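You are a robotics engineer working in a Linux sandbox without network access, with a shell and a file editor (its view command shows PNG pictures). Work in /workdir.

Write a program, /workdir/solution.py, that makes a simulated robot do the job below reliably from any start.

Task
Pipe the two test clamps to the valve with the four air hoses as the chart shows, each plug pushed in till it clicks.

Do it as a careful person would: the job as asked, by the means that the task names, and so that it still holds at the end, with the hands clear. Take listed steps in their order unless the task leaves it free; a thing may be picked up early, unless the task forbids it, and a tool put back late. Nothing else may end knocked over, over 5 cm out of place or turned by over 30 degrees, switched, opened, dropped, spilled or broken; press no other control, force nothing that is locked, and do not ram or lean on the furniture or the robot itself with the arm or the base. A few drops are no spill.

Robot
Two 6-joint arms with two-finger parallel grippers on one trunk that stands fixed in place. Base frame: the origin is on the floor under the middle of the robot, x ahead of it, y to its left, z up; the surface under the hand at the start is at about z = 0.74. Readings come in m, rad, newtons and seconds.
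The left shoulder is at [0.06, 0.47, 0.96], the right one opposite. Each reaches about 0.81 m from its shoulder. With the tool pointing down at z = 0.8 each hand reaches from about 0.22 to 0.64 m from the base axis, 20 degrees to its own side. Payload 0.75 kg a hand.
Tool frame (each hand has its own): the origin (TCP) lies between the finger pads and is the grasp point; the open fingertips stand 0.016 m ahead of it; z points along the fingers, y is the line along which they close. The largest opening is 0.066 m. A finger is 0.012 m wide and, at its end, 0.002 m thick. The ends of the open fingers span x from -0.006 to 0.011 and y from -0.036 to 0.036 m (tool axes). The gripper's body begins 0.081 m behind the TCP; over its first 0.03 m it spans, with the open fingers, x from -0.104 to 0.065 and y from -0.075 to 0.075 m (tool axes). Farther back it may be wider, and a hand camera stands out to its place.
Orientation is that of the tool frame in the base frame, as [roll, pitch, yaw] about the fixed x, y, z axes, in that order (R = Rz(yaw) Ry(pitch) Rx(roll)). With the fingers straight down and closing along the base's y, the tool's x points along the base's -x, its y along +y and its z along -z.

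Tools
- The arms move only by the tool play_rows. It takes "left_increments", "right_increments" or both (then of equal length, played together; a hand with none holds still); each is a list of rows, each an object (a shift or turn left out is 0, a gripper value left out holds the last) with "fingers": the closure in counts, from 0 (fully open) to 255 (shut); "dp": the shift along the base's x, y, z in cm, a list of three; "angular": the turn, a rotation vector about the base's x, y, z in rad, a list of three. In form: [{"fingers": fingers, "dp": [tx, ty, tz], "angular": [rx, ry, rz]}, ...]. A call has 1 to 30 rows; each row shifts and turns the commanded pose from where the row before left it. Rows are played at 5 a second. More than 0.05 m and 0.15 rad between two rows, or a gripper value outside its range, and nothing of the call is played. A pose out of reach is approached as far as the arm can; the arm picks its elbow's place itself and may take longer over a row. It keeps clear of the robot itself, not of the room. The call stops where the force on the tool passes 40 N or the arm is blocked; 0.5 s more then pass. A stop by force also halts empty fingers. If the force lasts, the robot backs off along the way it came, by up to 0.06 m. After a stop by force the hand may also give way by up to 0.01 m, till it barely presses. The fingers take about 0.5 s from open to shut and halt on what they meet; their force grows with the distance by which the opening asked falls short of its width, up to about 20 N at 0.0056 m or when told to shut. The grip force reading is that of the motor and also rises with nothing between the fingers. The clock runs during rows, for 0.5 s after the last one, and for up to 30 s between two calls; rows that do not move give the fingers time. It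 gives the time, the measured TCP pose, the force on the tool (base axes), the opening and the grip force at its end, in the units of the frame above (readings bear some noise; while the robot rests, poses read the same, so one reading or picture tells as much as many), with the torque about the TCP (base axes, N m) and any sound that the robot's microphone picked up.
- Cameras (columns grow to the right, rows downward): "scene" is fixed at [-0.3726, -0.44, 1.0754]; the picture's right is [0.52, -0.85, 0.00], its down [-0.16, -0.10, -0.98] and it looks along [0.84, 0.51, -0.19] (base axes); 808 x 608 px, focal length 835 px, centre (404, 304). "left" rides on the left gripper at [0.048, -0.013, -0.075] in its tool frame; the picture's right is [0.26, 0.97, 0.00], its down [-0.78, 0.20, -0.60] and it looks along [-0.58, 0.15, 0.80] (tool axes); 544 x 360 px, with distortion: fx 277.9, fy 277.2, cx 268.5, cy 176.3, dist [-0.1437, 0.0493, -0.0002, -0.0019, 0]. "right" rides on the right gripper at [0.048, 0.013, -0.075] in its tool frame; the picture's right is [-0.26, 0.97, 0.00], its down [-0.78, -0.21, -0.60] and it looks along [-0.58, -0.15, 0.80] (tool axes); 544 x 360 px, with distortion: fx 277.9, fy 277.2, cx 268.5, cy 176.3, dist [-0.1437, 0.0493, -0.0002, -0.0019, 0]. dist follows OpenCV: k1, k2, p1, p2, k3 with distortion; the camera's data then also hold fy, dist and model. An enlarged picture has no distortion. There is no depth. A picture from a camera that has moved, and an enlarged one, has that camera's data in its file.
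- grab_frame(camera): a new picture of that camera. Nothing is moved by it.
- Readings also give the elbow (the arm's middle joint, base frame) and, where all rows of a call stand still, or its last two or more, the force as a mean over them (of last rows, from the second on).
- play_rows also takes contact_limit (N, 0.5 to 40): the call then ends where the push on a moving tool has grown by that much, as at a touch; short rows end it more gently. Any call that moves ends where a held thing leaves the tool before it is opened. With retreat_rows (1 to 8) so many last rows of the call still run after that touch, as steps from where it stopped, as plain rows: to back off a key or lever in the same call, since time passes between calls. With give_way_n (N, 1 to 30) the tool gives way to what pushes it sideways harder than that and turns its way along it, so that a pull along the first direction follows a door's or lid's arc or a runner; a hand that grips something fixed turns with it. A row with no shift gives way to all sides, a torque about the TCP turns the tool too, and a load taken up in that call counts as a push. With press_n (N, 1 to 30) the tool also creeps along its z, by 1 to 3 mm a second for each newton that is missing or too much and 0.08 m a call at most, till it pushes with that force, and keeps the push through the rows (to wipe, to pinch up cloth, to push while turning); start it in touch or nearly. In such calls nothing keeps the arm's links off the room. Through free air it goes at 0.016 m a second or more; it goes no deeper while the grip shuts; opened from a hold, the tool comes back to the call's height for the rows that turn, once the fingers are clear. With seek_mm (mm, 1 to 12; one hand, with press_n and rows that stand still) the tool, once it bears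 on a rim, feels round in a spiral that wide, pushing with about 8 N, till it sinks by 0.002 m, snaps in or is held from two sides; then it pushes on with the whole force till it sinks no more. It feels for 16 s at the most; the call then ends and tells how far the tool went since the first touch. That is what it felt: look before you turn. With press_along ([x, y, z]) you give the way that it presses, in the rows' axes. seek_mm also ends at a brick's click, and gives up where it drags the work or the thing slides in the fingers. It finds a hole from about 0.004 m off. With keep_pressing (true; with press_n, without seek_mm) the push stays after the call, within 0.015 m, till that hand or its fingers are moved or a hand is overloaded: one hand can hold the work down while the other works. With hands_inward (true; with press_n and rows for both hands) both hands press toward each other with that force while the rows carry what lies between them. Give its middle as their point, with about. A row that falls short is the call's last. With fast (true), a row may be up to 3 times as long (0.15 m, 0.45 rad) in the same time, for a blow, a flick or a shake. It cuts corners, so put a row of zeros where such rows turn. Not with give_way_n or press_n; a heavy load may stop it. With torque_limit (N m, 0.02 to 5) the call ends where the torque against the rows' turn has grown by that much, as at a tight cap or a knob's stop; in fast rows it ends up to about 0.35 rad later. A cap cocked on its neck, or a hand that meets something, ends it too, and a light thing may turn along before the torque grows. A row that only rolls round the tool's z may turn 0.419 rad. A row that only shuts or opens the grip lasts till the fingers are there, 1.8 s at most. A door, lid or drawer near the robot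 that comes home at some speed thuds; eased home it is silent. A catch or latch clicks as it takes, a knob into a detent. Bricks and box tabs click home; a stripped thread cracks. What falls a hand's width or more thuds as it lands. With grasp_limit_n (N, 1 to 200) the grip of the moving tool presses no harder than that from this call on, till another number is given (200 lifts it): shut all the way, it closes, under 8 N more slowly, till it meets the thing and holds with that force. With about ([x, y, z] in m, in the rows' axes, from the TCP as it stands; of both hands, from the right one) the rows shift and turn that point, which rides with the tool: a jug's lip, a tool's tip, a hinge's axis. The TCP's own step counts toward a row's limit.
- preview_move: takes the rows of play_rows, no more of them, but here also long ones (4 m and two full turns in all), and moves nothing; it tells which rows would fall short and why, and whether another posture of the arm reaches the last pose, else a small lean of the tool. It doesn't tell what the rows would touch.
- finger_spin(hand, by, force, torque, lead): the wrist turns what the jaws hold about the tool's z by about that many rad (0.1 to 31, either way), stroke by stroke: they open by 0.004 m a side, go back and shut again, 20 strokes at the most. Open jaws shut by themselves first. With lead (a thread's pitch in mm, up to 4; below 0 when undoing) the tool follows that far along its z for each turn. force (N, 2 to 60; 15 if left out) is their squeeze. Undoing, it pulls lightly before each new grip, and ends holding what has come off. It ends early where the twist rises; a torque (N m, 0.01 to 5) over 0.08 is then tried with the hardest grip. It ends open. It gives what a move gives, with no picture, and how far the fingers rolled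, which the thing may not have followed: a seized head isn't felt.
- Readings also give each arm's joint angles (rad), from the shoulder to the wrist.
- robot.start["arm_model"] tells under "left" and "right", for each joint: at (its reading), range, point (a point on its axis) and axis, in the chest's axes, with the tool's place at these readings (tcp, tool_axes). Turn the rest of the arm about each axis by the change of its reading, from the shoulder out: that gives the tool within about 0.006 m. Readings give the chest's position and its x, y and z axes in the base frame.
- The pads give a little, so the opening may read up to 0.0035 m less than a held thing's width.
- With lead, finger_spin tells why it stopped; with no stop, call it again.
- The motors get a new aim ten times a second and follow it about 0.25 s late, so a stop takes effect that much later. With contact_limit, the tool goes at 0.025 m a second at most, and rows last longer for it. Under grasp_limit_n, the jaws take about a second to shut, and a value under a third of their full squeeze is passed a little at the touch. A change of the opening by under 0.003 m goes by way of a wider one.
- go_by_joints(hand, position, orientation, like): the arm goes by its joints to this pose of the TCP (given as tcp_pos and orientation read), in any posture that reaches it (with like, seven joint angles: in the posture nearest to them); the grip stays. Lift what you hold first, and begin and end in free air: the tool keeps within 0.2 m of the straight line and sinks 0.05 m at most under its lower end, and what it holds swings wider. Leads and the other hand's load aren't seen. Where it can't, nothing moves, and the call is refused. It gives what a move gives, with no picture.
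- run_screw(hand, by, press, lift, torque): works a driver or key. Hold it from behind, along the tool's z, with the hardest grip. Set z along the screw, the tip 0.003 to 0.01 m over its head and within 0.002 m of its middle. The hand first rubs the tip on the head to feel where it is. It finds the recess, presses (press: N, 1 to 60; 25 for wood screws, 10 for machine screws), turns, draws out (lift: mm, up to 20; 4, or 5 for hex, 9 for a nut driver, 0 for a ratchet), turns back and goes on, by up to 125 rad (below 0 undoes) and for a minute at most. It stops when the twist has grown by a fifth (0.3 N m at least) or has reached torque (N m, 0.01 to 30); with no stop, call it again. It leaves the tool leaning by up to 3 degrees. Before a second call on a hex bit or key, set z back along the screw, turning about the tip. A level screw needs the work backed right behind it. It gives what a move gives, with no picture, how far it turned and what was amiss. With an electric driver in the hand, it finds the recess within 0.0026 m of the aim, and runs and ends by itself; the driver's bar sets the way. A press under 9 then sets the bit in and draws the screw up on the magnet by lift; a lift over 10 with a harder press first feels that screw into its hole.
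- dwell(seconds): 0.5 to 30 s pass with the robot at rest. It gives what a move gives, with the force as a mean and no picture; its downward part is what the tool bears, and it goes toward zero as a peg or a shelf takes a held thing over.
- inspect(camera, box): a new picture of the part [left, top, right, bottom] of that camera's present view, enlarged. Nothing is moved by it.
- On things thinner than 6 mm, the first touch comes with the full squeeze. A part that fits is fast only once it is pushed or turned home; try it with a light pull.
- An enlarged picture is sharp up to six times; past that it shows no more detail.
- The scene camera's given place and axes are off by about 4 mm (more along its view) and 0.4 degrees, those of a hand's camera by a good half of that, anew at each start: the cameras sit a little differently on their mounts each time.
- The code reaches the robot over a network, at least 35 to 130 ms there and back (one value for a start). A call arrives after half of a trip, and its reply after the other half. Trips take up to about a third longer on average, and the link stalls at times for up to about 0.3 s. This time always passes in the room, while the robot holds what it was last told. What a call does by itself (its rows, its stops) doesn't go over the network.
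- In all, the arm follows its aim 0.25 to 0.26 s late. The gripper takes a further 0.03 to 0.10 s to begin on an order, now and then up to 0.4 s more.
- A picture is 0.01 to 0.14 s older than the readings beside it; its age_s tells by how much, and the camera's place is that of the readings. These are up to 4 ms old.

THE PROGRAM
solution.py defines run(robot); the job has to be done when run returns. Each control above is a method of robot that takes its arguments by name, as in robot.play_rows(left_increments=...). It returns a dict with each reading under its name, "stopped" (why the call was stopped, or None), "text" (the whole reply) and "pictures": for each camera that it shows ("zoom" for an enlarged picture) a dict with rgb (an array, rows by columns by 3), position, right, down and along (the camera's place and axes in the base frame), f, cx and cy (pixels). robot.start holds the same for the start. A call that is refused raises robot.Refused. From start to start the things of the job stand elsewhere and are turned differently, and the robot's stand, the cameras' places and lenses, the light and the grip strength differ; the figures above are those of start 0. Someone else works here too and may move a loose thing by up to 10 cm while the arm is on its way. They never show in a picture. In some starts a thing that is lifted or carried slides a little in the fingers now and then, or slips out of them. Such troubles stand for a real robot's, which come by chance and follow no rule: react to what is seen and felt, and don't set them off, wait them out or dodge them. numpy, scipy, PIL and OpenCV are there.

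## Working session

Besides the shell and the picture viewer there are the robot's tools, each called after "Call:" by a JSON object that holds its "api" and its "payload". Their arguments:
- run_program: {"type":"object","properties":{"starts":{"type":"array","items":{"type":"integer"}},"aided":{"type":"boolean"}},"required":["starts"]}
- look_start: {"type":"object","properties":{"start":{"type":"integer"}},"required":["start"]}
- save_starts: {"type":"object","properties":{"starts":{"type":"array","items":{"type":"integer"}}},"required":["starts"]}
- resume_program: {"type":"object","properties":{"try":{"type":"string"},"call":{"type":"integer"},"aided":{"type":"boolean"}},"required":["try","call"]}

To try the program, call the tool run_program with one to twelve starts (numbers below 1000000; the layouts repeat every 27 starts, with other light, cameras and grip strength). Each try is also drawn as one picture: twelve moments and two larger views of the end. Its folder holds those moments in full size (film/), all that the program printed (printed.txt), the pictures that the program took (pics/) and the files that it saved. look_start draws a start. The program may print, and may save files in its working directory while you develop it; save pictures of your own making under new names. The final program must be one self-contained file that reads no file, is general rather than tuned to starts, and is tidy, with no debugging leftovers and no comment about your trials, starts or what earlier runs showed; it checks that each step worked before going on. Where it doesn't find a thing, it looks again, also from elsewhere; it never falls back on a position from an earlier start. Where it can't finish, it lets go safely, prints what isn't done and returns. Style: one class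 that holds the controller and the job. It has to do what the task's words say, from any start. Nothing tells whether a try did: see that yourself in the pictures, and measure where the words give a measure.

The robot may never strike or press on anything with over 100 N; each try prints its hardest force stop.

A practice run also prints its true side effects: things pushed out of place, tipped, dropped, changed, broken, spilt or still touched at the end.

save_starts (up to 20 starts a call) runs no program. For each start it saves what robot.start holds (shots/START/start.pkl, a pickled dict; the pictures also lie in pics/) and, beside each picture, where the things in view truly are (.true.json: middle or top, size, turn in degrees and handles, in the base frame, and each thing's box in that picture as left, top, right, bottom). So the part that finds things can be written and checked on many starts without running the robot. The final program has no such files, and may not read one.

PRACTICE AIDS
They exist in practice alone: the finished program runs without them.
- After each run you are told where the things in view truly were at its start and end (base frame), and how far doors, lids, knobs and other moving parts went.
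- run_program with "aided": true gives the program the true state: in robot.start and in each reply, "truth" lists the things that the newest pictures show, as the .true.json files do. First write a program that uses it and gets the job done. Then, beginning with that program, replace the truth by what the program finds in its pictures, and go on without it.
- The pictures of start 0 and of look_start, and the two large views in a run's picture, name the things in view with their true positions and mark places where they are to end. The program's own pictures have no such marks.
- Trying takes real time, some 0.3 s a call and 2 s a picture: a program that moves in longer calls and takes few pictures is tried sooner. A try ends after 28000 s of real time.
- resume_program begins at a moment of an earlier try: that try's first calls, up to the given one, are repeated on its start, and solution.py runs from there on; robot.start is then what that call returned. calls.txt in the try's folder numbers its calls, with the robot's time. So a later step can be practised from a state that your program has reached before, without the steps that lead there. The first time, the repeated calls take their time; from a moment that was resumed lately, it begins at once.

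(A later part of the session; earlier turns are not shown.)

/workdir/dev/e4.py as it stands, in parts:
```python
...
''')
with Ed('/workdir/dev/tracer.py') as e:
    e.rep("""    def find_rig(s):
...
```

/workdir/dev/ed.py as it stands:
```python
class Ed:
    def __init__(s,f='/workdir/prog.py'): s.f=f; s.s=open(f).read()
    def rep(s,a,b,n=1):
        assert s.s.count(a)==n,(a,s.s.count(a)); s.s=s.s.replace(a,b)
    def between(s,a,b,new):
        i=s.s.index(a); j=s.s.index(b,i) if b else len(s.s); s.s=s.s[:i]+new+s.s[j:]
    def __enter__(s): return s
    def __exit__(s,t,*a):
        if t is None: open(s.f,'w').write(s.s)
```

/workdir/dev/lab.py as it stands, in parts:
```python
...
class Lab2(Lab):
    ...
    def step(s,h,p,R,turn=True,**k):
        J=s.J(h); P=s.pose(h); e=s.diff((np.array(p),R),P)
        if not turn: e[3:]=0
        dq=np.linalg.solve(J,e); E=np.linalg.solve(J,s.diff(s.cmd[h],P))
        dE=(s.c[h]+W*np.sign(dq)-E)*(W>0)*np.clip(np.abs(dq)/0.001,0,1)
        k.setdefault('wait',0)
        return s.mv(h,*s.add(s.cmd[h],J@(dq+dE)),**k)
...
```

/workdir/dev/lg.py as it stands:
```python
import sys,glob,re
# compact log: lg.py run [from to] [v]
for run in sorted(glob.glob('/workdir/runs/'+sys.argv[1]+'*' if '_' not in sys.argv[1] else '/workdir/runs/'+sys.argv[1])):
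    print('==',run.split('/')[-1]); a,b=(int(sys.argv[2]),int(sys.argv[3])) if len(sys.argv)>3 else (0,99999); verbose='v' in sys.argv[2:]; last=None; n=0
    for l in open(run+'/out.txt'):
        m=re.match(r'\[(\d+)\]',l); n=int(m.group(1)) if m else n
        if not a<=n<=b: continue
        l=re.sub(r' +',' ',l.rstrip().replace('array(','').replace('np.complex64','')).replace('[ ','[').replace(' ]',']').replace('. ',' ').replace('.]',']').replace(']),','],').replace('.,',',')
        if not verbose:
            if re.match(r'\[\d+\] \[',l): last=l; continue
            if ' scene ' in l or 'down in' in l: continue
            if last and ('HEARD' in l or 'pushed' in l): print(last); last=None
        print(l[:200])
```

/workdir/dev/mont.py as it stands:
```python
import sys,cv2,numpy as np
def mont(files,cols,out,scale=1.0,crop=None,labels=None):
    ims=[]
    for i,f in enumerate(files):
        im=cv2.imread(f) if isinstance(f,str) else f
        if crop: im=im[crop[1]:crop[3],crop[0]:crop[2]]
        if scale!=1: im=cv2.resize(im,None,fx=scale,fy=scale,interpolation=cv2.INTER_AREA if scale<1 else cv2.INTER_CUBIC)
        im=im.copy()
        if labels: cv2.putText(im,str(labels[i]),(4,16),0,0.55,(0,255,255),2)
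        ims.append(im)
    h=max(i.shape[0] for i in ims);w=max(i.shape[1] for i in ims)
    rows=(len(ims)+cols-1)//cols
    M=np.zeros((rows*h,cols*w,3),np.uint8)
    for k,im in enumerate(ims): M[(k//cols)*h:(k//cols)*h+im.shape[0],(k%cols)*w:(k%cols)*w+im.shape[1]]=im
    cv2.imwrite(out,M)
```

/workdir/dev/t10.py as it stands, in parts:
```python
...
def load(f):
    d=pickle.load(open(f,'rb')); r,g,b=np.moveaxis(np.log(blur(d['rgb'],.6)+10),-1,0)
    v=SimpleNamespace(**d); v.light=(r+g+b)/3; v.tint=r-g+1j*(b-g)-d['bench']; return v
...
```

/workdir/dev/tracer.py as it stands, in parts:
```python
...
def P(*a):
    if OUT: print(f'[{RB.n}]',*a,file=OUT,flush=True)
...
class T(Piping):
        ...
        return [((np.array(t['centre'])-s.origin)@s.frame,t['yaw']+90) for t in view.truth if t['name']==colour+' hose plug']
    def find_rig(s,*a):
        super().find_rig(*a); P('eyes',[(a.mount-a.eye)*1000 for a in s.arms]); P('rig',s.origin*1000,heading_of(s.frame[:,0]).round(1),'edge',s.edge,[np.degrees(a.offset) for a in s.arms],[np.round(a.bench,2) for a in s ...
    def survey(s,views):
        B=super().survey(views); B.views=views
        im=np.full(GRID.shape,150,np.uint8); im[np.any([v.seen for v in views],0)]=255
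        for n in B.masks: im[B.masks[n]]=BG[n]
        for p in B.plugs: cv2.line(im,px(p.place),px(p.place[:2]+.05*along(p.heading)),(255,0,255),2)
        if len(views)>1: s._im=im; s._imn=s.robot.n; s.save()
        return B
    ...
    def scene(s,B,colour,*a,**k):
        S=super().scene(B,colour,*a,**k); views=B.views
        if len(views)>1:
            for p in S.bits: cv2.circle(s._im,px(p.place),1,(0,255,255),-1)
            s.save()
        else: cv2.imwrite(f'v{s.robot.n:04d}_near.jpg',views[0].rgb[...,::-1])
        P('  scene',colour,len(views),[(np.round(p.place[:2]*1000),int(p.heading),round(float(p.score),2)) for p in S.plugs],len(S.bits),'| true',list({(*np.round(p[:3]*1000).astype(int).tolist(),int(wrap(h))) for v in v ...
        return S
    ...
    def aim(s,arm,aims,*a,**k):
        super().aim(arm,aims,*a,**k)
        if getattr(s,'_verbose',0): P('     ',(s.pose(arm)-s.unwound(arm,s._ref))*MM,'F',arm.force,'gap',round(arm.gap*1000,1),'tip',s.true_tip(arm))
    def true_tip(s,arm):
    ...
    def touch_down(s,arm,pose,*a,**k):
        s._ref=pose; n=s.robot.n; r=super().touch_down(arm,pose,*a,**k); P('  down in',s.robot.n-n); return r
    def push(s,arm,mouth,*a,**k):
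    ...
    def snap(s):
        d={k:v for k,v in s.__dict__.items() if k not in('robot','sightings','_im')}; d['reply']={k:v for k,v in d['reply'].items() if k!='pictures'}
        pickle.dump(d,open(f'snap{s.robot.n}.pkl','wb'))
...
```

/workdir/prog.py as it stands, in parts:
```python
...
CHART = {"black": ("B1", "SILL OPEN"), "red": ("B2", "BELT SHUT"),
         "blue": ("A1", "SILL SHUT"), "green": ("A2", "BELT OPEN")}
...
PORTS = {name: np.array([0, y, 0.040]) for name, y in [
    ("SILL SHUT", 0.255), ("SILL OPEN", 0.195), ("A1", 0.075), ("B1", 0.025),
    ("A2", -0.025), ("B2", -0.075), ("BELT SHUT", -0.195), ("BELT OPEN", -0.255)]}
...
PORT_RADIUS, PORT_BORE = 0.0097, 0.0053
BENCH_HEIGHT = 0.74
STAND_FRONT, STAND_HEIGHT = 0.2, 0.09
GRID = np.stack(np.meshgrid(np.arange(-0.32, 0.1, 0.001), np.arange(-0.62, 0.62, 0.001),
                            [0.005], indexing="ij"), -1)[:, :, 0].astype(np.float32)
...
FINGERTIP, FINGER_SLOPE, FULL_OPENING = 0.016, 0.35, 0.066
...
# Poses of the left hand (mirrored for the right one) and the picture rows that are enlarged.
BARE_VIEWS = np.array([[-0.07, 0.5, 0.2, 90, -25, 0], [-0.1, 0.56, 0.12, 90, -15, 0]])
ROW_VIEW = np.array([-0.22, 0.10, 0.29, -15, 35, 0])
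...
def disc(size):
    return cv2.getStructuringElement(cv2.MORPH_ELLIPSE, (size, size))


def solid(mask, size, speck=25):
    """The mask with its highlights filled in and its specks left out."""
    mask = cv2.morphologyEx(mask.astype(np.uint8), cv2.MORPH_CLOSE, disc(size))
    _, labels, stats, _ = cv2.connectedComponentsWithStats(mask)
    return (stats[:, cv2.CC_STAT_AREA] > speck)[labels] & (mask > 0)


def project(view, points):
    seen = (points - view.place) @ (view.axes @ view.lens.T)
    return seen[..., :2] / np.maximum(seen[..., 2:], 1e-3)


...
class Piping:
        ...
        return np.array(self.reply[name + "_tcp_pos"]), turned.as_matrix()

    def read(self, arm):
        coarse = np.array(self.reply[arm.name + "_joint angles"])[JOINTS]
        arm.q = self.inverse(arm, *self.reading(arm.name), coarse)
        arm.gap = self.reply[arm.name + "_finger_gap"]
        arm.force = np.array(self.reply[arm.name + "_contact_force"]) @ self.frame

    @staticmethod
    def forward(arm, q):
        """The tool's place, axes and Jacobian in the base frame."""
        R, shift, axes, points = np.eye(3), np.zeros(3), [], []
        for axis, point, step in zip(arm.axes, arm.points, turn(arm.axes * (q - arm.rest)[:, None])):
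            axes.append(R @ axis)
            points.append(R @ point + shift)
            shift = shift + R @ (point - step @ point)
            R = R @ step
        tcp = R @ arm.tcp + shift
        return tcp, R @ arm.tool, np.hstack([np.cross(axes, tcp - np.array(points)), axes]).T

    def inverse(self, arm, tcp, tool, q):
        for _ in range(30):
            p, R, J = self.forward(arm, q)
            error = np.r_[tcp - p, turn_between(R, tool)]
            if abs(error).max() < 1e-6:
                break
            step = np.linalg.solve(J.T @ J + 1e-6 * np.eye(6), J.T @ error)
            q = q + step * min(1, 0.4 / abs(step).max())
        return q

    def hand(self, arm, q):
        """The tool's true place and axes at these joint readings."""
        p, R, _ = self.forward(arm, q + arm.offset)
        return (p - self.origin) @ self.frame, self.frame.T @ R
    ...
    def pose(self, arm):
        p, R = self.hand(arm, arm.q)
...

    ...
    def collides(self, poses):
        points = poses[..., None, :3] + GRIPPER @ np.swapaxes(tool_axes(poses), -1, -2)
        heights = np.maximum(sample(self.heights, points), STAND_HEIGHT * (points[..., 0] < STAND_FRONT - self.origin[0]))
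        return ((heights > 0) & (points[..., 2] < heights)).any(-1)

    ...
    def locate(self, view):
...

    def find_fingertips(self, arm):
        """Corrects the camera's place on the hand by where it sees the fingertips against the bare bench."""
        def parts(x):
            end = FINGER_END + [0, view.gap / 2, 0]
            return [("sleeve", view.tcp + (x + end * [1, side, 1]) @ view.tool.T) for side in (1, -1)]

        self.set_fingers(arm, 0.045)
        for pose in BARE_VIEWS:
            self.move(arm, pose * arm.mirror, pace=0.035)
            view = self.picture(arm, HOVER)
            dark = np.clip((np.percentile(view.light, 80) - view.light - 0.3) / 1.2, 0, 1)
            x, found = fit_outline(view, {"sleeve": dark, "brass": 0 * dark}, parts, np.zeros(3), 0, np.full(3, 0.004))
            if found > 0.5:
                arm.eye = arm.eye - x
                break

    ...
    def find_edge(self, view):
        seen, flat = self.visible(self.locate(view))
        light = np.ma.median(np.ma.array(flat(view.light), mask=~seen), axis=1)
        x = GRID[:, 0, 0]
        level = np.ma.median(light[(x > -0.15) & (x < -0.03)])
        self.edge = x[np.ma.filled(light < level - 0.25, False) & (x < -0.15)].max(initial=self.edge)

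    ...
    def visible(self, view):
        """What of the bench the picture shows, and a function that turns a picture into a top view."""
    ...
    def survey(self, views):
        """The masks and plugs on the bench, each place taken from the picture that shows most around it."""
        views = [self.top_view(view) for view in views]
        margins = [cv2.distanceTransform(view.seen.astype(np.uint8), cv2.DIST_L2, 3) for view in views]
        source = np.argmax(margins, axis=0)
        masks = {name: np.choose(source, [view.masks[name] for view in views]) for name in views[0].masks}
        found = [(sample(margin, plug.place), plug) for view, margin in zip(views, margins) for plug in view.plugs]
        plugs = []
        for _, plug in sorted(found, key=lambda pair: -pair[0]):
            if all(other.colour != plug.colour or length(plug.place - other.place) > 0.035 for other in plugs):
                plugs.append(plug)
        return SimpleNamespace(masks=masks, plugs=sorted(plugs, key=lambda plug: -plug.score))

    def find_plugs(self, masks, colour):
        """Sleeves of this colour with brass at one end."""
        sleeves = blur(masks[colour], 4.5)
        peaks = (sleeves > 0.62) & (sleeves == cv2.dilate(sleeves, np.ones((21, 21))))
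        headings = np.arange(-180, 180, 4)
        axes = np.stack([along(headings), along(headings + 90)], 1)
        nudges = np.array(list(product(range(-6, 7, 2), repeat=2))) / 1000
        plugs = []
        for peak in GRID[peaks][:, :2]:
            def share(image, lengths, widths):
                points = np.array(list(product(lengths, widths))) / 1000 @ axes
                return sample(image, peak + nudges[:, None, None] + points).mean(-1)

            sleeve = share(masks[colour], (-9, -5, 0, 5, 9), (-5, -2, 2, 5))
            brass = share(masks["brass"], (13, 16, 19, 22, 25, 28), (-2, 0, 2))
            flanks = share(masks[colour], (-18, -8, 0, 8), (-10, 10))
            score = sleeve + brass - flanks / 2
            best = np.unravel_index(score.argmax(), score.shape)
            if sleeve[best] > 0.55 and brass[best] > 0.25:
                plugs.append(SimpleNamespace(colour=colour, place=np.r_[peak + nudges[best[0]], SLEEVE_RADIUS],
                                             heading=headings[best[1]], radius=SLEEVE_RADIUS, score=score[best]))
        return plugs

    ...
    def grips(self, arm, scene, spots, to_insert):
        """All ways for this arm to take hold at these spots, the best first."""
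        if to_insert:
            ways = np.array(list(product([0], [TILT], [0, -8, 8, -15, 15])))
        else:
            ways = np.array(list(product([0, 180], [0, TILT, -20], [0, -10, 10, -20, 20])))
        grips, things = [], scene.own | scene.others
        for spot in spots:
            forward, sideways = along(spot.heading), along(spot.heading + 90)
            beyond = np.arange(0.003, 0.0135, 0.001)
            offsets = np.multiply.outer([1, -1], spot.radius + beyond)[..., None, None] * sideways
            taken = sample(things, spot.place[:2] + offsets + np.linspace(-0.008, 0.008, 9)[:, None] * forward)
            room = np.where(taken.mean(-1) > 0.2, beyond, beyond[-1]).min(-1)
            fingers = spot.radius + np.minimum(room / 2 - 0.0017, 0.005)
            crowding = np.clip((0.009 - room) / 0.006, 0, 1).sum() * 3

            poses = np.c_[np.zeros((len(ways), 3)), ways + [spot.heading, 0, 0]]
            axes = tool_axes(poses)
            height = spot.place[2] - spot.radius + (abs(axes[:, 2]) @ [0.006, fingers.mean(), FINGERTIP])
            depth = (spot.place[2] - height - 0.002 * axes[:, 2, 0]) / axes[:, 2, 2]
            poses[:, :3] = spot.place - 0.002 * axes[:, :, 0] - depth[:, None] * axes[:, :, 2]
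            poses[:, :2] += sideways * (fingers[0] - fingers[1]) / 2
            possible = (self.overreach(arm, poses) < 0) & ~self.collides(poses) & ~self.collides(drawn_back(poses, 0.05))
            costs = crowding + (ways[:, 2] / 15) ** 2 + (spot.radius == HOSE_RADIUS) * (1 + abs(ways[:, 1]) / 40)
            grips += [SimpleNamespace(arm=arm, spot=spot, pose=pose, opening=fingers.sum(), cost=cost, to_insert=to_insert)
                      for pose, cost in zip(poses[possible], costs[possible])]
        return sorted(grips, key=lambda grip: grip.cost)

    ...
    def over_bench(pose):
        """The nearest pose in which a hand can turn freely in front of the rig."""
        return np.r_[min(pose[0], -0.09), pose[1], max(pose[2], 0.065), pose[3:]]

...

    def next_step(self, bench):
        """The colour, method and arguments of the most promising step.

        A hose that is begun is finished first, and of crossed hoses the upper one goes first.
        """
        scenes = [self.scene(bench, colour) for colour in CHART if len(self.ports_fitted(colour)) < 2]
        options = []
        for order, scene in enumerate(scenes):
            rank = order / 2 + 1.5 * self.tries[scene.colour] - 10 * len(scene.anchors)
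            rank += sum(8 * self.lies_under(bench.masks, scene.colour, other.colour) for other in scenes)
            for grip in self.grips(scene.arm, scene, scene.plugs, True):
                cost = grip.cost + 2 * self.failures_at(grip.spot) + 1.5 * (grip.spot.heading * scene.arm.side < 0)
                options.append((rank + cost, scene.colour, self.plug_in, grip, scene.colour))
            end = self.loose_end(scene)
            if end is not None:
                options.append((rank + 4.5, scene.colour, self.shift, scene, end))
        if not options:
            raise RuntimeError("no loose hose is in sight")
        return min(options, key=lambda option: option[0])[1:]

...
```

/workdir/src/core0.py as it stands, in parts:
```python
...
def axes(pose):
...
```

View /workdir/tmp/p1.png

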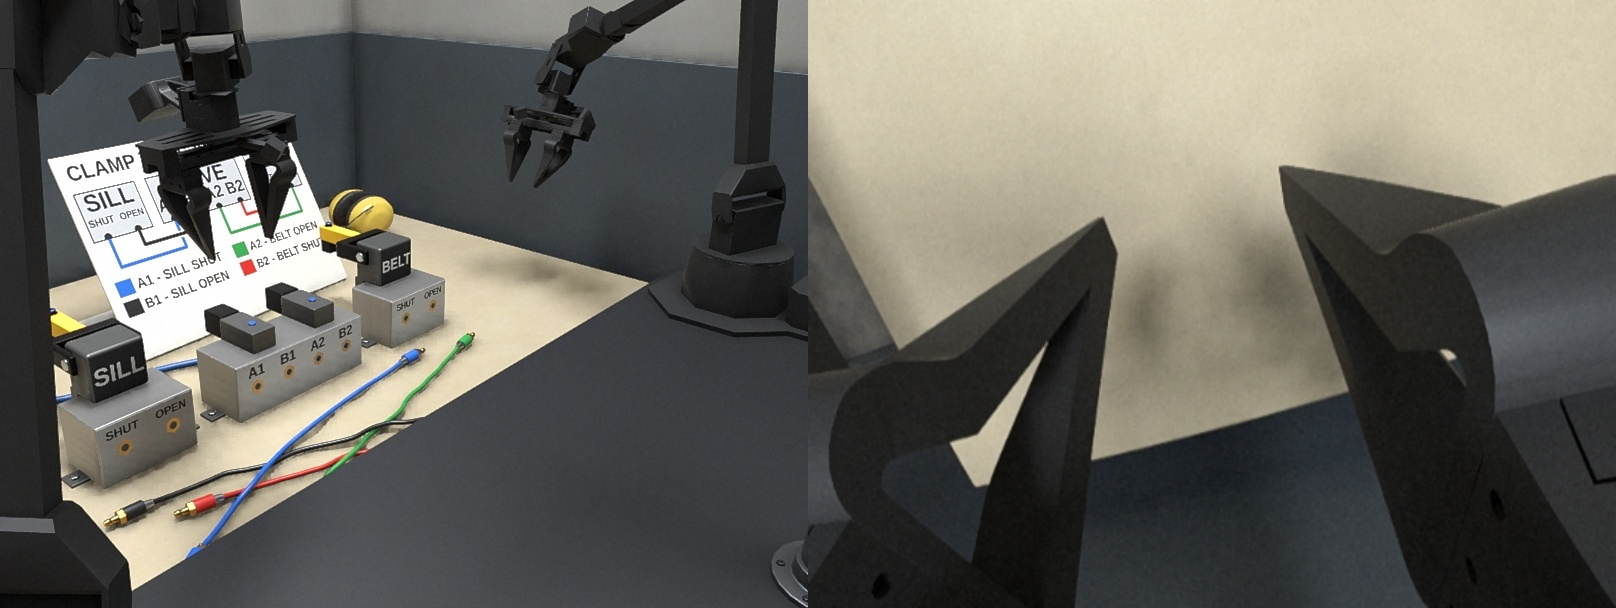

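```bash
cd /workdir; python3 dev/lg.py 048_start1 100 132 | cut -c1-200; python3 dev/lg.py 048_start12 38 66 | cut -c1-200;  python3 dev/lg.py 048_start12 505 545 | cut -c1-200; grep OFF runs/048_start1[25]/out.txt | cut -c1-200; python3 dev/lg.py 048_start15 38 72 | cut -c1-330
```

```text
== 048_start1
[104] under blue black
[104] ATTEMPT plug_in ['black', 'SILL OPEN']
[104] take left 0.0075 [-8.3 390.1 17 56 25 0] cost 0.0
[108] close [-7.5 389.6 17 56 25 0] open 25 cost 0.0
[120] STOPPED stopped in row 1 (left hand): the force on the tool passed its limit at 40 N (the readings are from after the stop); the commanded pose is now the measured one
[120] RECOVER RuntimeError('the left arm was stopped: stopped in row 1 (left hand): the force on the tool passed its limit at 40 N (the readings are from after the stop); the commanded pose is now the
[120] let go left [-7.6 389.1 18.4 55.9 25.3 0.3] gap 23.7
[123] ROUND t 170 fitted 1
[130] under blue black
[130] ATTEMPT plug_in ['black', 'SILL OPEN']
[130] take left 0.0075 [-9.3 389.1 17 56 25 0] cost 0.0
== 048_start12
[38] eyes [[0, 0, 0], [0, 0, 0])]
[38] rig [433.7 57.4 738.6] 0.0 edge -0.209 [[-0.8, 0.1, -0.4, 1.9, 0.1, -2.6], [0.4, 0 , -0.1, -1.2, -0.4, -2.8])] [(0.09-0.15j), (0.12-0.16j)]
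[38] ROUND t 69 fitted 0
[42] under black blue
[42] under green black
[42] ATTEMPT shift ['red']
[42] end [-207 -270.8 3.3]
[42] tow plan right r 0.0033 [-200.4 -236.2 17.8 89.9 0 20] open 16 cost 2.78 -> [-140 -270 21.8 115 0 0] 0.5
[42] take right 0.0033 [-200.4 -236.2 17.8 89.9 0 20] cost 2.78
[47] close [-199.7 -236.9 17.8 92.2 0 20] open 16 cost 2.78
[55] RECOVER RuntimeError('the right fingers do not hold what they should')
[55] let go right [-194.8 -232.5 32 92.5 0.7 19.5] gap 0.0
[58] ROUND t 94 fitted 0
[66] under blue black
[66] under blue green
[66] under green black
[66] ATTEMPT shift ['black']
[66] end [-74 13 7.5]
[66] tow plan left r 0.0075 [-73.3 11.1 16 292 0 0] open 25 cost 0.0 -> [-100 130 20 -115 0 0] 0.7
[66] take left 0.0075 [-73.3 11.1 16 292 0 0] cost 0.0
== 048_start12
[505] ROUND t 767 fitted 6
[511] ATTEMPT shift ['green']
[511] end [-100 176 7.5]
[511] tow plan left r 0.0033 [-94.4 207.2 16 260 0 0] open 16 cost 1.0 -> [-100 -90 20 -65 0 0] 4.1
[511] take left 0.0033 [-94.4 207.2 16 260 0 0] cost 1.0
[516] close [-100 206.9 16 256.9 0 0] open 16 cost 1.0
[528] taken err [1 -0 4.3 -360.7 0.4 0.5] gap 4.2 grip 33.0
[529] STOPPED stopped in row 19 (left hand): the force on the tool passed its limit at 40 N (the readings are from after the stop); the commanded pose is now the measured one
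[529] RECOVER RuntimeError('the left arm was stopped: stopped in row 19 (left hand): the force on the tool passed its limit at 40 N (the readings are from after the stop); the commanded pose is now th
[530] OFF left [-3.2 -14.6 23.1 -0.5 3.3 0.2] at [-99.1 206.9 65 -103.7 0.4 0.5] sag [0.6 -0.4 0.4 -1.6 -1.4 2.1]
[531] let go left [-103.6 208.4 22 -104.1 0.5 -0.1] gap 4.2
[534] ROUND t 815 fitted 6
[542] ATTEMPT shift ['green']
[542] end [-108 177 7.5]
[542] tow plan left r 0.0075 [-107.5 179.2 17 -104 25 0] open 25 cost 0.0 -> [-80 -150 21 -65 25 0] 3.7
[542] take left 0.0075 [-107.5 179.2 17 -104 25 0] cost 0.0
runs/048_start12/out.txt:[390]    OFF left [34.6  2.1  3.2  5.4  0.7  4.4] at [-30. 455. 500. -88.  42.   0.] sag [ 0.2 -2.5  2.7 -0.9 -2.  -1.1]
runs/048_start12/out.txt:[399]    OFF left [28.7 -0.1  3.6  4.4  1.4  4.6] at [-30. 455. 500. -88.  42.   0.] sag [ 0.1 -1.7  1.5 -0.3 -1.2 -1. ]
runs/048_start12/out.txt:[408]    OFF left [29.8  3.2  2.6  4.8  1.2  4. ] at [-30. 455. 500. -88.  42.   0.] sag [ 0.3 -2.   2.1 -0.8 -1.7 -1. ]
runs/048_start12/out.txt:[417]    OFF left [30.6 -1.1  2.2  4.6  1.4  4.4] at [-30. 455. 500. -88.  42.   0.] sag [ 0.  -1.8  1.4 -0.3 -1.  -1.2]
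runs/048_start12/out.txt:[530]    OFF left [ -3.2 -14.6  23.1  -0.5   3.3   0.2] at [ -99.1  206.9   65.  -103.7    0.4    0.5] sag [ 0.6 -0.4  0.4 -1.6 -1.4  2.1]
runs/048_start15/out.txt:[202]    OFF left [38.   8.2  2.   6.9  2.8  6.5] at [-30. 455. 500. -88.  42.   0.] sag [-0.1 -1.4  0.9 -0.2 -1.2 -1.3]
== 048_start15
[38] eyes [[0, 0, 0], [0, 0, 0])]
[38] rig [433.9 60 739.4] -0.2 edge -0.248 [[1.7, 0.4, -0.3, -3.5, -0.8, -0.8], [0.8, 0.2, -0.4, -3 , -0.3, 2.4])] [(0.04-0.14j), (0.09-0.18j)]
[38] ROUND t 72 fitted 0
[42] under red black
[42] under blue black
[42] under blue green
[42] under green black
[42] ATTEMPT plug_in ['black', 'B1']
[42] take left 0.0075 [-26.6 148.8 18.6 68 25 -8] cost 0.28
[46] close [-25.2 153.9 19.6 69.1 25 -15] open 25 cost 1.0
[58] taken err [-1.3 -0.5 3.3 -0.3 0.2 -0.3] gap 13.7 grip 31.9
[59] HEARD heard: thud, thud, thud, thud
[66] shot laid [('blue', -71, 282, 9, 86), ('blue', -45, -192, 9, -86), ('black', -67, 25, 47, -180), ('black', 52, 341, 9, -140), ('green', -260, 305, 18, -154), ('red', -584, -218, -686, -22)]
[68] tail fine
```

```bash
cd /workdir; python3 - <<'E'
import sys,glob,pickle,cv2; sys.path[:0]=['/workdir','/workdir/dev']
from mont import mont
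r=lambda f,w=700: (lambda im: cv2.resize(im,(w,360*w//700)))(cv2.imread(f))
ims=[r('runs/048_start15/v0042_top.png'),r(sorted(glob.glob('runs/048_start15/v*scene.jpg'))[0])]+[r(f) for f in sorted(glob.glob('runs/048_start12/v*look.jpg'))[1:3]]+[r('runs/048_start12/v0237_top.png'),r('runs/048_start12/v0511_top.png')]
mont(ims,2,'tmp/p1.png',1)
E
```

```text
(no output)
```

View /workdir/tmp/p1.png

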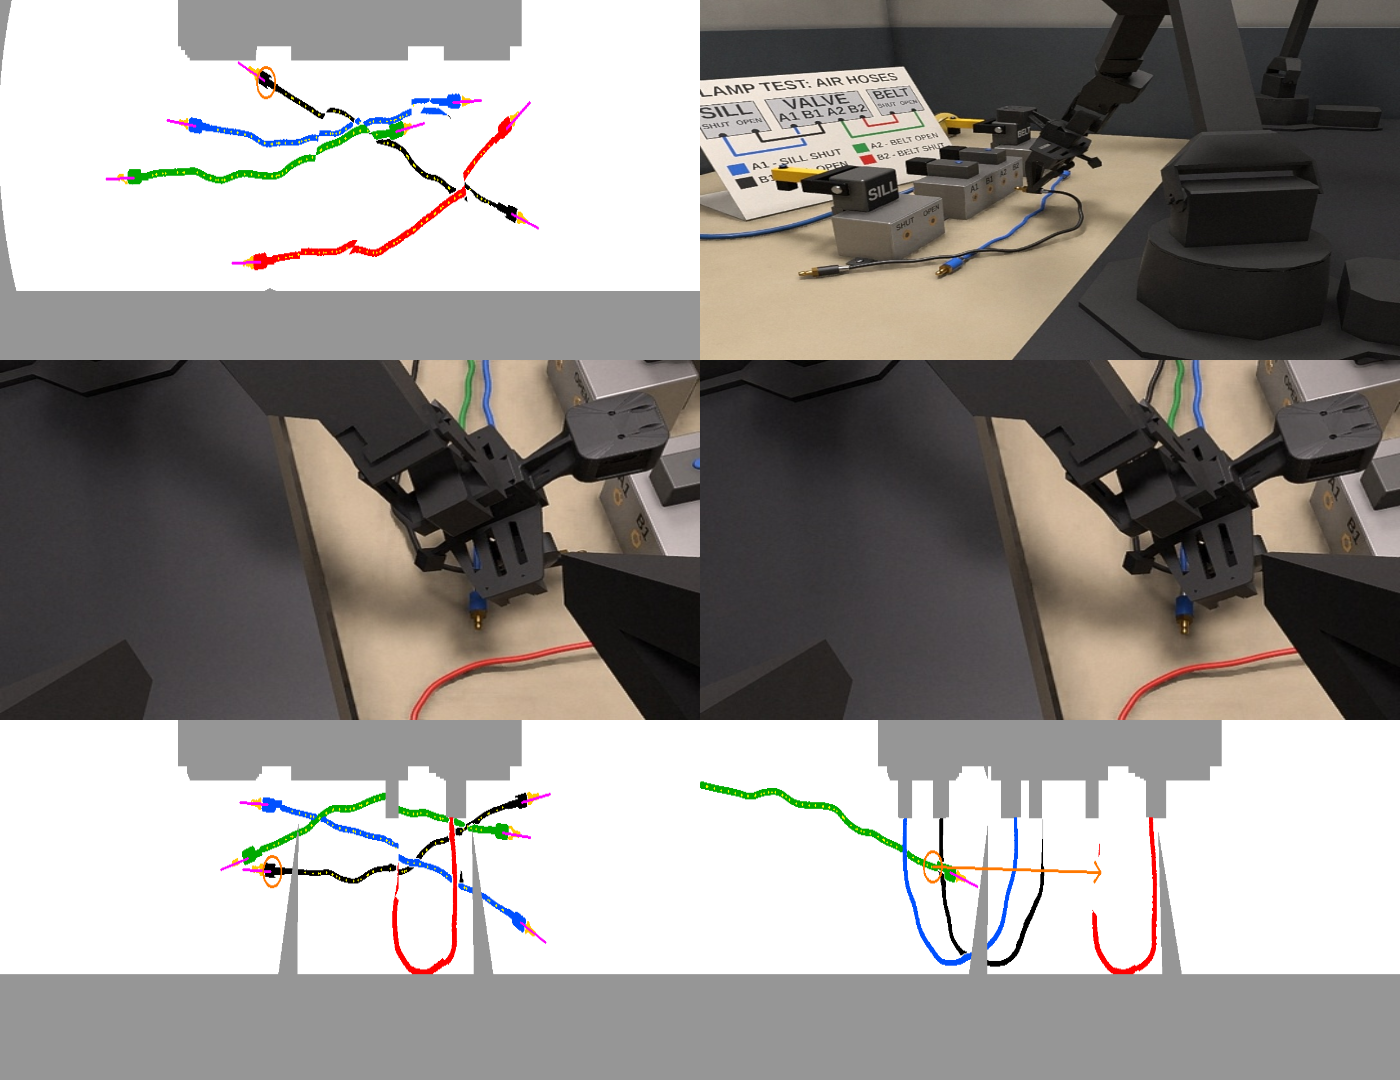

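```bash
cd /workdir; cat > dev/t14.py <<'E'
import sys,glob,pickle,re; sys.path[:0]=['/workdir','/workdir/dev']
from prog import *
from t10 import load
from mont import mont
def top(run,k=2000,x=(-.26,.0),y=(-.33,.33)):
    n=int(sorted(glob.glob(f'runs/{run}/v*_top.png'))[0][-12:-8]); out=[]
    G=np.stack(np.meshgrid(np.arange(x[1],x[0],-1/k),np.arange(y[1],y[0],-1/k),[.006],indexing='ij'),-1)[:,:,0]
    im=np.zeros(G.shape,np.uint8); best=np.full(G.shape[:2],-1e9)
    for j in range(n-3,n+1):
        v=load(f'runs/{run}/view{j:04d}.pkl'); px=project(v,G).astype(np.float32)
        a=cv2.remap(v.rgb[...,::-1].copy(),px,None,cv2.INTER_CUBIC); ok=cv2.remap(np.ones(v.light.shape,np.float32),px,None,cv2.INTER_LINEAR)>.99
        ok&=((G-v.place)@v.tool)[...,0]/((G-v.place)@v.tool)[...,2]*(FINGERTIP-v.eye[2])+v.eye[0]>.013
        m=cv2.distanceTransform(ok.astype(np.uint8),cv2.DIST_L2,3)
        w=m>best; im[w]=a[w]; best[w]=m[w]
    return im
if __name__=='__main__': mont([top(r) for r in sys.argv[1:]],1,'tmp/p1.png',1)
E
python3 dev/t14.py 048_start15 048_start12
```

```text
(no output)
```

View /workdir/tmp/p1.png

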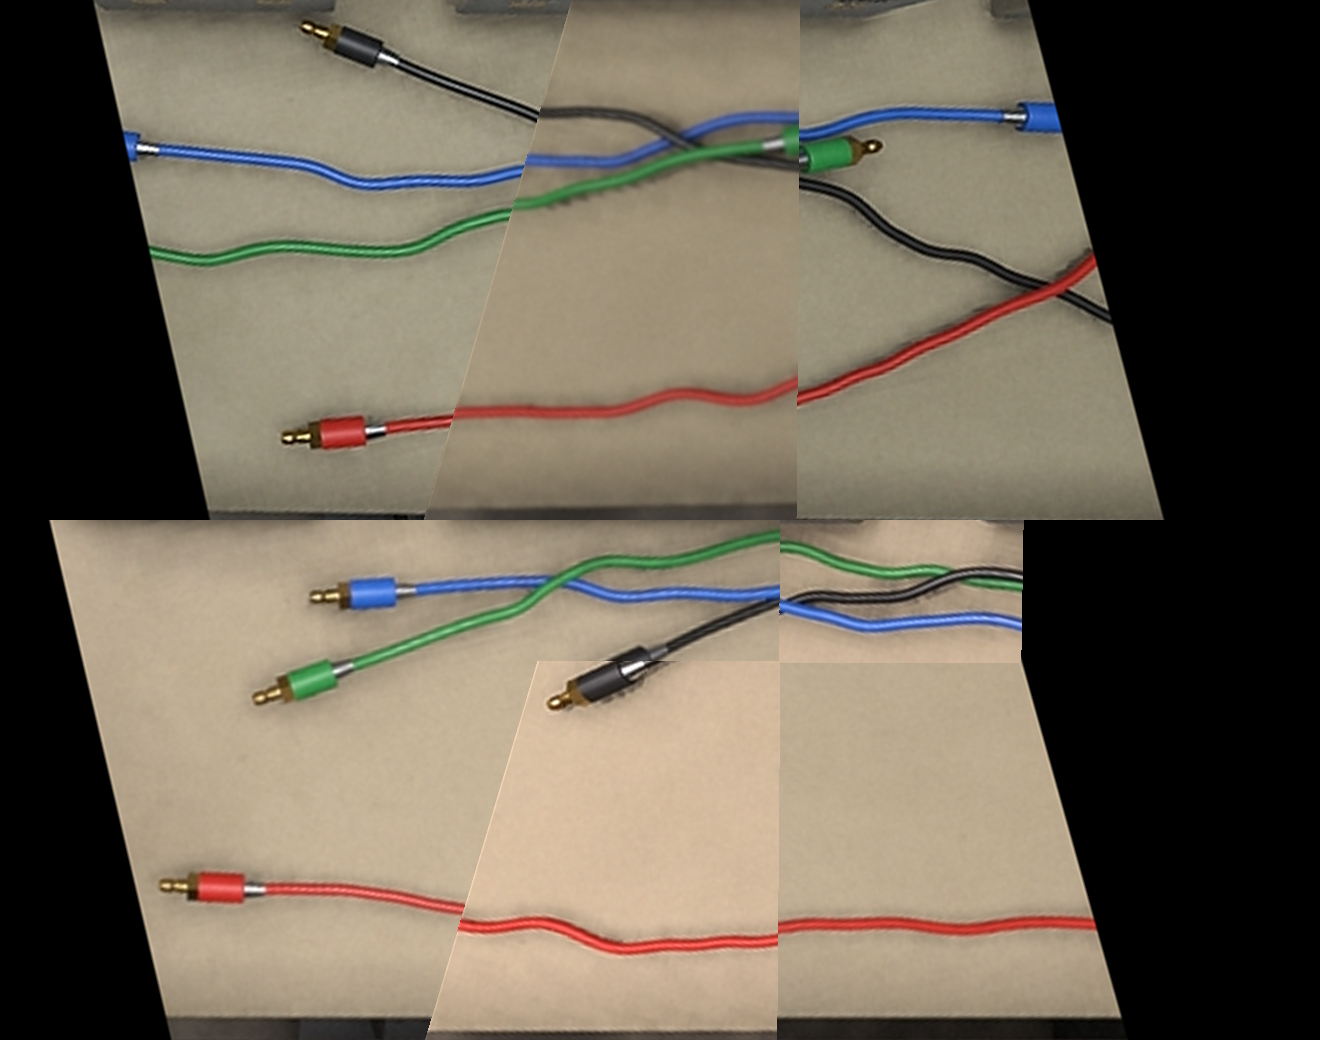

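```bash
cd /workdir; python3 dev/lg.py 048_start17 150 312 | grep -v "ROUND\|close\|end \[\|take " | cut -c1-150; python3 dev/lg.py 048_start17 484 510 v| cut -c1-170 | head -14; python3 - <<'E'
import sys,glob,pickle,cv2; sys.path[:0]=['/workdir','/workdir/dev']
from mont import mont
r=lambda f,w=544: (lambda im: cv2.resize(im,(w,360*w//544)))(cv2.imread(f))
R='runs/048_start17/'
ims=[r('runs/048_start12/v0516_near.jpg')]+[r(f) for f in sorted(glob.glob(R+'v*near.jpg'))[-6:-4]]+[r(R+'v0181_top.png'),r(R+'v0263_top.png'),r(R+'v0488_top.png')]
mont(ims,3,'tmp/p1.png',1)
E
```

```text
== 048_start17
[153] under blue black
[153] ATTEMPT shift ['black']
[153] tow plan right r 0.0033 [-35.8 -124.5 16 75.8 0 0] open 16 cost 1.0 -> [-180 -50 20 65 0 0] 0.3
[169] taken err [1.6 1.3 4.9 0 0.6 -0.4] gap 4.7 grip 33.2
[171] let go right [-180.6 -51 22 64.8 0.2 -0.1] gap 4.7
[181] under blue black
[181] under green black
[181] ATTEMPT shift ['black']
[181] tow plan left r 0.0033 [-176.8 -50.3 17.2 177.7 0 10] open 16 cost 1.44 -> [-180 -30 21.2 -115 0 0] 4.2
[196] RECOVER RuntimeError('the left fingers do not hold what they should')
[196] let go left [-175.2 -42.3 22.4 -183.1 -0.2 10] gap 0.9
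[207] under black blue
[207] under green black
[207] ATTEMPT shift ['blue']
[207] tow plan left r 0.0075 [5.4 326.5 17.1 76 -20 0] open 25 cost 0.0 -> [-80 350 21.1 65 -20 0] 1.1
[222] taken err [2 0.4 2.9 0.1 -0.2 -0.8] gap 13.3 grip 33.2
[224] let go left [-81.5 350.7 23.2 64.8 -20.4 0.2] gap 13.3
[233] under blue black
[233] under green black
[233] ATTEMPT shift ['black']
[233] tow plan right r 0.0033 [-222.1 -114.2 16 290.5 0 0] open 14 cost 1.5 -> [-180 -50 20 65 0 0] 3.6
[250] taken err [2.1 2.6 1.9 -360.1 -0.7 0.8] gap 3.4 grip 33.2
[253] let go right [-182.1 -52.8 20.9 65.4 0 1.5] gap 3.4
[263] under black green
[263] under blue black
[263] ATTEMPT shift ['green']
[263] tow plan right r 0.0033 [-219.8 -39.9 16 74 0 0] open 16 cost 1.0 -> [-200 -50 20 115 0 0] 5.1
[280] RECOVER RuntimeError('the right fingers do not hold what they should')
[280] let go right [-215.9 -40.9 19.9 74.5 0.2 0] gap 8.1
[291] under blue black
[291] under green black
[291] ATTEMPT shift ['black']
[291] tow plan right r 0.0075 [-72.9 -113 17 132 25 0] open 24 cost 0.0 -> [-120 70 21 65 25 0] 5.0
[302] RECOVER RuntimeError('no hold on the black hose where it was seen')
[302] let go right [-112.6 -91.1 65.2 177.3 -0 -9.1] gap 45.0
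== 048_start17
[488] scene black 4 [([-140, 343], 120, 1.78)] 34 | true [(-11, 21, 41, 178), (-137, 349, 11, -49)]
[488] scene green 4 [([-160, 318], 88, 1.72), ([-231, -146], -96, 1.39)] 52 | true [(-154, 326, 9, 88), (-227, -146, 9, -100)]
[488] ATTEMPT plug_in ['black', 'SILL OPEN']
[488] take left 0.0075 [-137.6 341.8 17 120 25 0] cost 1.0
[492] scene black 1 [([-138, 343], -168, 1.55)] 2 | true [(-11, 21, 41, 178), (-137, 349, 11, -49)]
[492] close NONE
[494] scene black 1 [([-135, 330], 164, 1.48)] 0 | true [(-11, 21, 41, 178), (-137, 349, 11, -49)]
[494] close NONE
[496] scene black 1 [([-139, 345], -160, 1.53)] 0 | true [(-11, 21, 41, 178), (-137, 349, 11, -49)]
[496] close NONE
[496] RECOVER RuntimeError('no hold on the black hose where it was seen')
[496] let go left [-132 331.6 80.4 120.4 24.9 -0.3] gap 45.0
[499] ROUND t 682 fitted 5
```

View /workdir/tmp/p1.png

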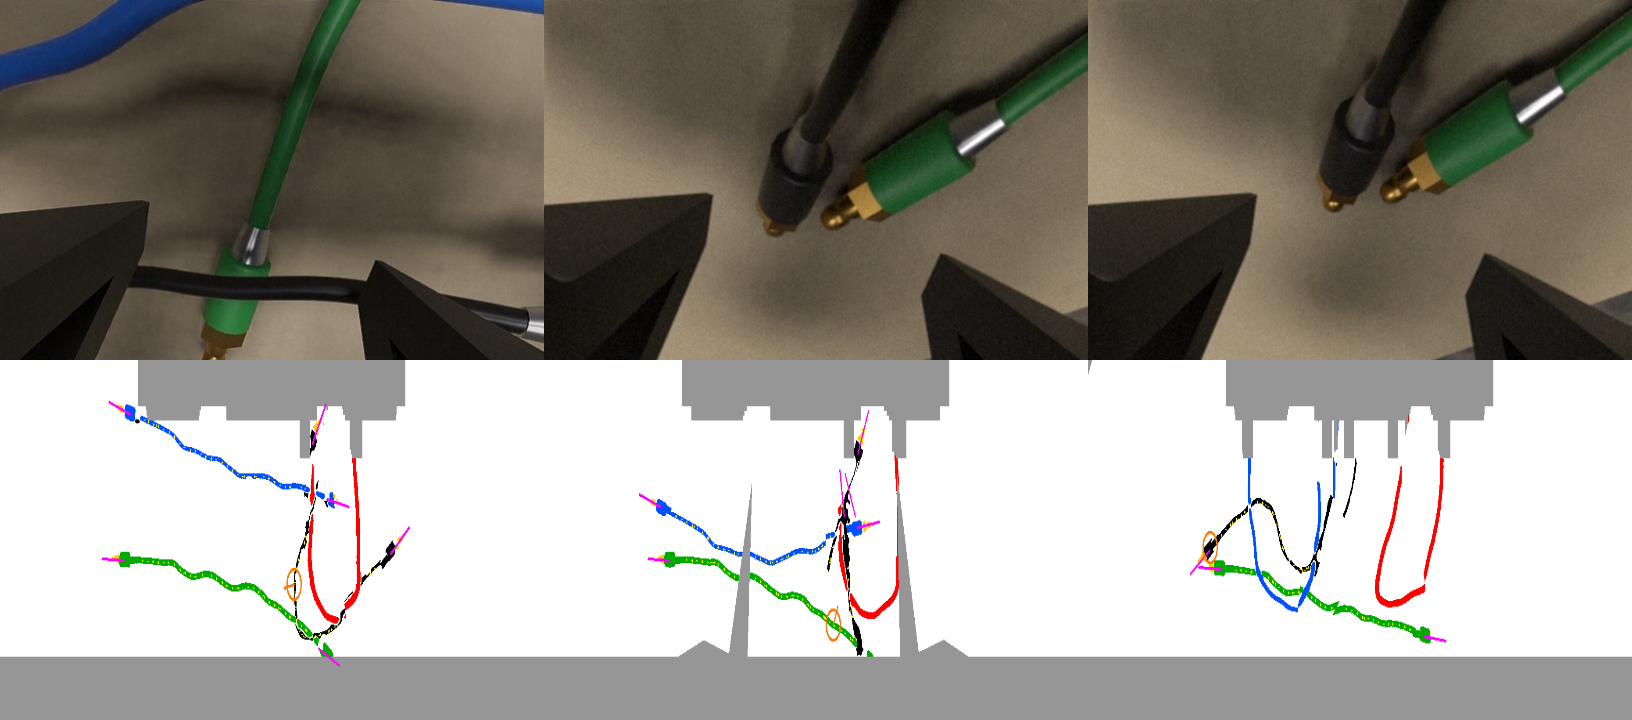

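```bash
cd /workdir/dev; cat > e5.py <<'E'
from ed import Ed
with Ed() as e:
    e.rep("BARE_VIEWS = np.array([[-0.07, 0.5, 0.2, 90, -25, 0], [-0.1, 0.56, 0.12, 90, -15, 0]])","BARE_VIEWS = np.array([[-0.14, 0.48, 0.2, 0, 0, 0], [-0.08, 0.42, 0.2, 0, 0, 0]])")
    e.rep("if found > 0.5:","if found > 0.25:")
    e.rep("BENCH_HEIGHT = 0.74","BENCH_HEIGHT, BENCH_END = 0.74, 0.65")
    e.rep("return ((heights > 0) & (points[..., 2] < heights)).any(-1)","return ((heights > 0) & (points[..., 2] < heights) | (abs(points[..., 1]) > BENCH_END)).any(-1)")
    e.between("        x = GRID[:, 0, 0]\n        level","    def find_rig",'''        x = GRID[5:-5, 0, 0]
        drops = np.ma.filled(light[10:] - light[:-10], 0) * (x < -0.15)
        self.edge = max(self.edge, x[drops > 0.8 * drops.max()].max(initial=-1))

''')
    e.rep("return SimpleNamespace(masks=masks, plugs=","return SimpleNamespace(views=views, masks=masks, plugs=")
    e.between("    @staticmethod\n    def lies_under","    @staticmethod\n    def loose_end",'''    @staticmethod
    def lies_under(bench, colour, other):
        """Whether a hose is in more pieces than the other where they meet. Black is too faint to tell by."""
        def pieces(name):
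            labels = ndimage.label(view.masks[name] & around, np.ones((3, 3)))[0]
            return 1.5 if name == "black" else len(np.unique(labels[view.masks[name] & meeting]))

        votes = 0
        for view in bench.views:
            meetings, count = ndimage.label(grown(view.masks[colour], 9) & grown(view.masks[other], 9))
            for index in range(count):
                meeting = grown(meetings == index + 1, 9)
                around = grown(meeting, 9)
                if view.seen[around].all():
                    votes += np.sign(pieces(colour) - pieces(other))
        return votes > 0

''')
    e.rep('''def solid(mask''','''def grown(mask, size):
    return cv2.dilate(mask.astype(np.uint8), disc(size)) > 0


def solid(mask''')
    e.rep("""            rank += sum(8 * self.lies_under(bench.masks, scene.colour, other.colour) for other in scenes)
            for grip in self.grips(scene.arm, scene, scene.plugs, True):
""","""            rank += sum(8 + 4 * self.at_edge(other) for other in scenes
                        if other is not scene and self.lies_under(bench, scene.colour, other.colour))
            grips = self.grips(scene.arm, scene, scene.plugs, True)
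            for grip in grips:
""")
    e.rep("rank = order / 2 + 1.5 * self.tries[scene.colour] - 10 * len(scene.anchors)","rank = order / 2 + 1.5 * self.tries[scene.colour] - 20 * len(scene.anchors) - self.at_edge(scene)")
    e.rep("options.append((rank + 4.5, scene.colour, self.shift, scene, end))","options.append((rank + (4.5 if grips else -2), scene.colour, self.shift, scene, end))")
    e.rep('''    def next_step(self, bench):
        """The colour, method and arguments of the most promising step.

        A hose that is begun is finished first, and of crossed hoses the upper one goes first.
        """''','''    def at_edge(self, scene):
        return scene.own[GRID[..., 0] < self.edge + 0.045].sum() > 50

    def next_step(self, bench):
        """The colour, method and arguments of the most promising step.

        A hose that is begun is finished first, and of crossed hoses the upper one goes first.
        Hoses that are out of reach are moved while few fitted ones are in the way.
        """''')
    e.rep("""            score = sleeve + brass - flanks / 2
""","""            hose = share(masks[colour], (-23, -26, -29, -32), (-1, 1))
            score = sleeve + brass + (hose - flanks) / 2
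""")
    e.rep("max(pose[2], 0.065)","max(pose[2], 0.075)")
    e.rep("""        grips, things = [], scene.own | scene.others
""","""        grips, things = [], scene.own | scene.others
        legs = np.array([PORTS[name][1] for name in self.fitted])
""")
    e.rep("""            grips += [SimpleNamespace(arm=arm""","""            stems = poses[:, 1] + (0.03 - poses[:, 2]) * axes[:, 1, 2] / axes[:, 2, 2]
            costs += 3 * (spot.place[0] > -0.14) * (abs(stems[:, None] - legs) < 0.016).any(1)
            grips += [SimpleNamespace(arm=arm""")
with Ed('/workdir/dev/tracer.py') as e:
    e.rep("s._ref=pose; n=s.robot.n; r=super().touch_down(arm,pose,*a,**k); P('  down in',s.robot.n-n); return r",
          "s._ref=pose; n=s.robot.n; s._td=[]\n        try: return super().touch_down(arm,pose,*a,**k)\n        finally: P('  down in',s.robot.n-n,s._td); s._td=None")
    e.rep("        if getattr(s,'_verbose',0)","        if getattr(s,'_td',None) is not None: s._td.append((round(float(s.pose(arm)[2]-s._ref[2])*1000,1),round(float(arm.force[2]),1)))\n        if getattr(s,'_verbose',0)")
E
python3 e5.py; cd ..; cat > dev/off.py <<'E'
"""offline: rebuild controller + views from a run"""
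import sys,glob,pickle,re; sys.path[:0]=['/workdir','/workdir/dev']
from prog import *
from t10 import load
np.set_printoptions(precision=1,suppress=True,linewidth=200)
def ctl(run,n=None):
    ns=sorted(int(re.findall(r'snap(\d+)',f)[0]) for f in glob.glob(f'runs/{run}/snap*.pkl')); k=ns[0] if n is None else max(i for i in ns if i<n)
    C=Piping.__new__(Piping); C.__dict__.update(pickle.load(open(f'runs/{run}/snap{k}.pkl','rb'))); return C
def view(C,run,n):
    v=load(f'runs/{run}/view{n:04d}.pkl'); v.arm=C.arms[v.arm=='right']; return C.locate(v)
def bench(run,n=None):
    n=n or int(sorted(glob.glob(f'runs/{run}/v*_top.png'))[0][-12:-8]); C=ctl(run,n)
    return C,[view(C,run,j) for j in range(n-3,n+1)]
E
cat > dev/t15.py <<'E'
from off import *
seen=set()
for run in sorted([r[5:] for r in glob.glob('runs/0[234]*') if glob.glob(r+'/v00[2-6]*_top.png') and glob.glob(r+'/view000*')],reverse=True):
    st=run.split('start')[1]
    if st in seen: continue
    try: C,vs=bench(run)
    except Exception as e: continue
    seen.add(st); old=C.edge; E=[]
    for f in sorted(glob.glob(f'runs/{run}/view00[0-3]*.pkl')):
        v=view(C,run,int(f[-8:-4]))
        if v.lens[0,0]<300 and v.tcp[2]>.42: C.edge=-.3; C.find_edge(v); E.append(round(float(C.edge),3))
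    C.edge=max(E); B=C.survey(vs)
    r=C.next_step(B)
    print(run,round(float(old),3),E,[f'{a}<{b}' for a in CHART for b in CHART if a!=b and C.lies_under(B,a,b)],[c for c in CHART if C.at_edge(C.scene(B,c))],r[0],r[1].__name__)
E
cd /workdir; PYTHONPATH=dev python3 dev/t15.py
```

```text
Traceback (most recent call last):
  File "/workdir/dev/t15.py", line 1, in <module>
    from off import *
  File "/workdir/dev/off.py", line 3, in <module>
    from prog import *
  File "/workdir/prog.py", line 10, in <module>
    import cv2
ModuleNotFoundError: No module named 'cv2'
```

```bash
cd /workdir; python3 dev/t15.py
```

```text
048_start17 -0.254 [-0.255, -0.253] ['black<blue'] ['red'] blue shift
048_start15 -0.248 [-0.255, -0.247] ['black<red', 'black<green', 'blue<black', 'blue<green'] ['red'] red plug_in
048_start12 -0.209 [-0.246, -0.253] ['black<blue', 'black<green'] ['red'] red shift
048_start11 -0.253 [-0.254, -0.251] [] ['red', 'green'] black shift
048_start1 -0.252 [-0.254, -0.254] [] [] green shift
035_start9 -0.252 [-0.25, -0.251] ['black<red'] ['red'] red plug_in
035_start7 -0.245 [-0.244, -0.255] ['black<blue', 'black<green'] ['red'] red plug_in
035_start6 -0.254 [-0.252, -0.252] [] ['red'] red plug_in
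035_start5 -0.245 [-0.25, -0.247] ['black<blue', 'red<black', 'red<green', 'green<black'] ['black', 'green'] blue shift
035_start2 -0.25 [-0.253, -0.248] [] ['red'] red plug_in
030_start8 -0.25 [-0.247, -0.255] [] ['red'] black shift
030_start4 -0.249 [-0.249, -0.247] [] [] black shift
030_start3 -0.247 [-0.246, -0.257] ['black<blue'] ['red'] red plug_in
025_start0 -0.255 [-0.252, -0.258] ['blue<black', 'green<blue'] ['red'] red plug_in
```

```bash
cd /workdir; cat > dev/t16.py <<'E'
from off import *
from mont import mont
BG={'blue':(255,80,0),'black':(0,0,0),'green':(0,170,0),'red':(0,0,255),'brass':(0,200,255)}
ims=[];labs=[]
for run in sys.argv[1:]:
    C,vs=bench(run); C.edge=-.25; B=C.survey(vs)
    for a,b in combinations(CHART,2):
      for k,v in enumerate(B.views):
        _,flat=C.visible(v); rgb=np.dstack([flat(v.rgb[...,c]) for c in (2,1,0)]).astype(np.uint8)
        m=np.full(rgb.shape,255,np.uint8); m[~v.seen]=150
        for n in v.masks: m[v.masks[n]]=BG[n]
        L,cnt=ndimage.label(grown(v.masks[a],9)&grown(v.masks[b],9))
        for i in range(cnt):
            me=grown(L==i+1,9); ar=grown(me,9)
            if not v.seen[ar].all(): continue
            pc=lambda n: len(np.unique(ndimage.label(v.masks[n]&ar,np.ones((3,3)))[0][v.masks[n]&me]))
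            r,c=np.rint(ndimage.center_of_mass(me)).astype(int); s=np.s_[max(r-20,0):r+20,c-35:c+35]
            ims.append(cv2.resize(np.vstack([rgb[s],m[s]]),(210,240),interpolation=cv2.INTER_CUBIC)); labs.append(f'{run[9:]}v{k} {a[:3]}{pc(a)} {b[:3]}{pc(b)}')
mont(ims,7,'tmp/p1.png',1,None,labs); print(len(ims))
E
python3 dev/t16.py 048_start12 048_start17 035_start9 035_start7 035_start5 030_start3 025_start0
```

```text
67
```

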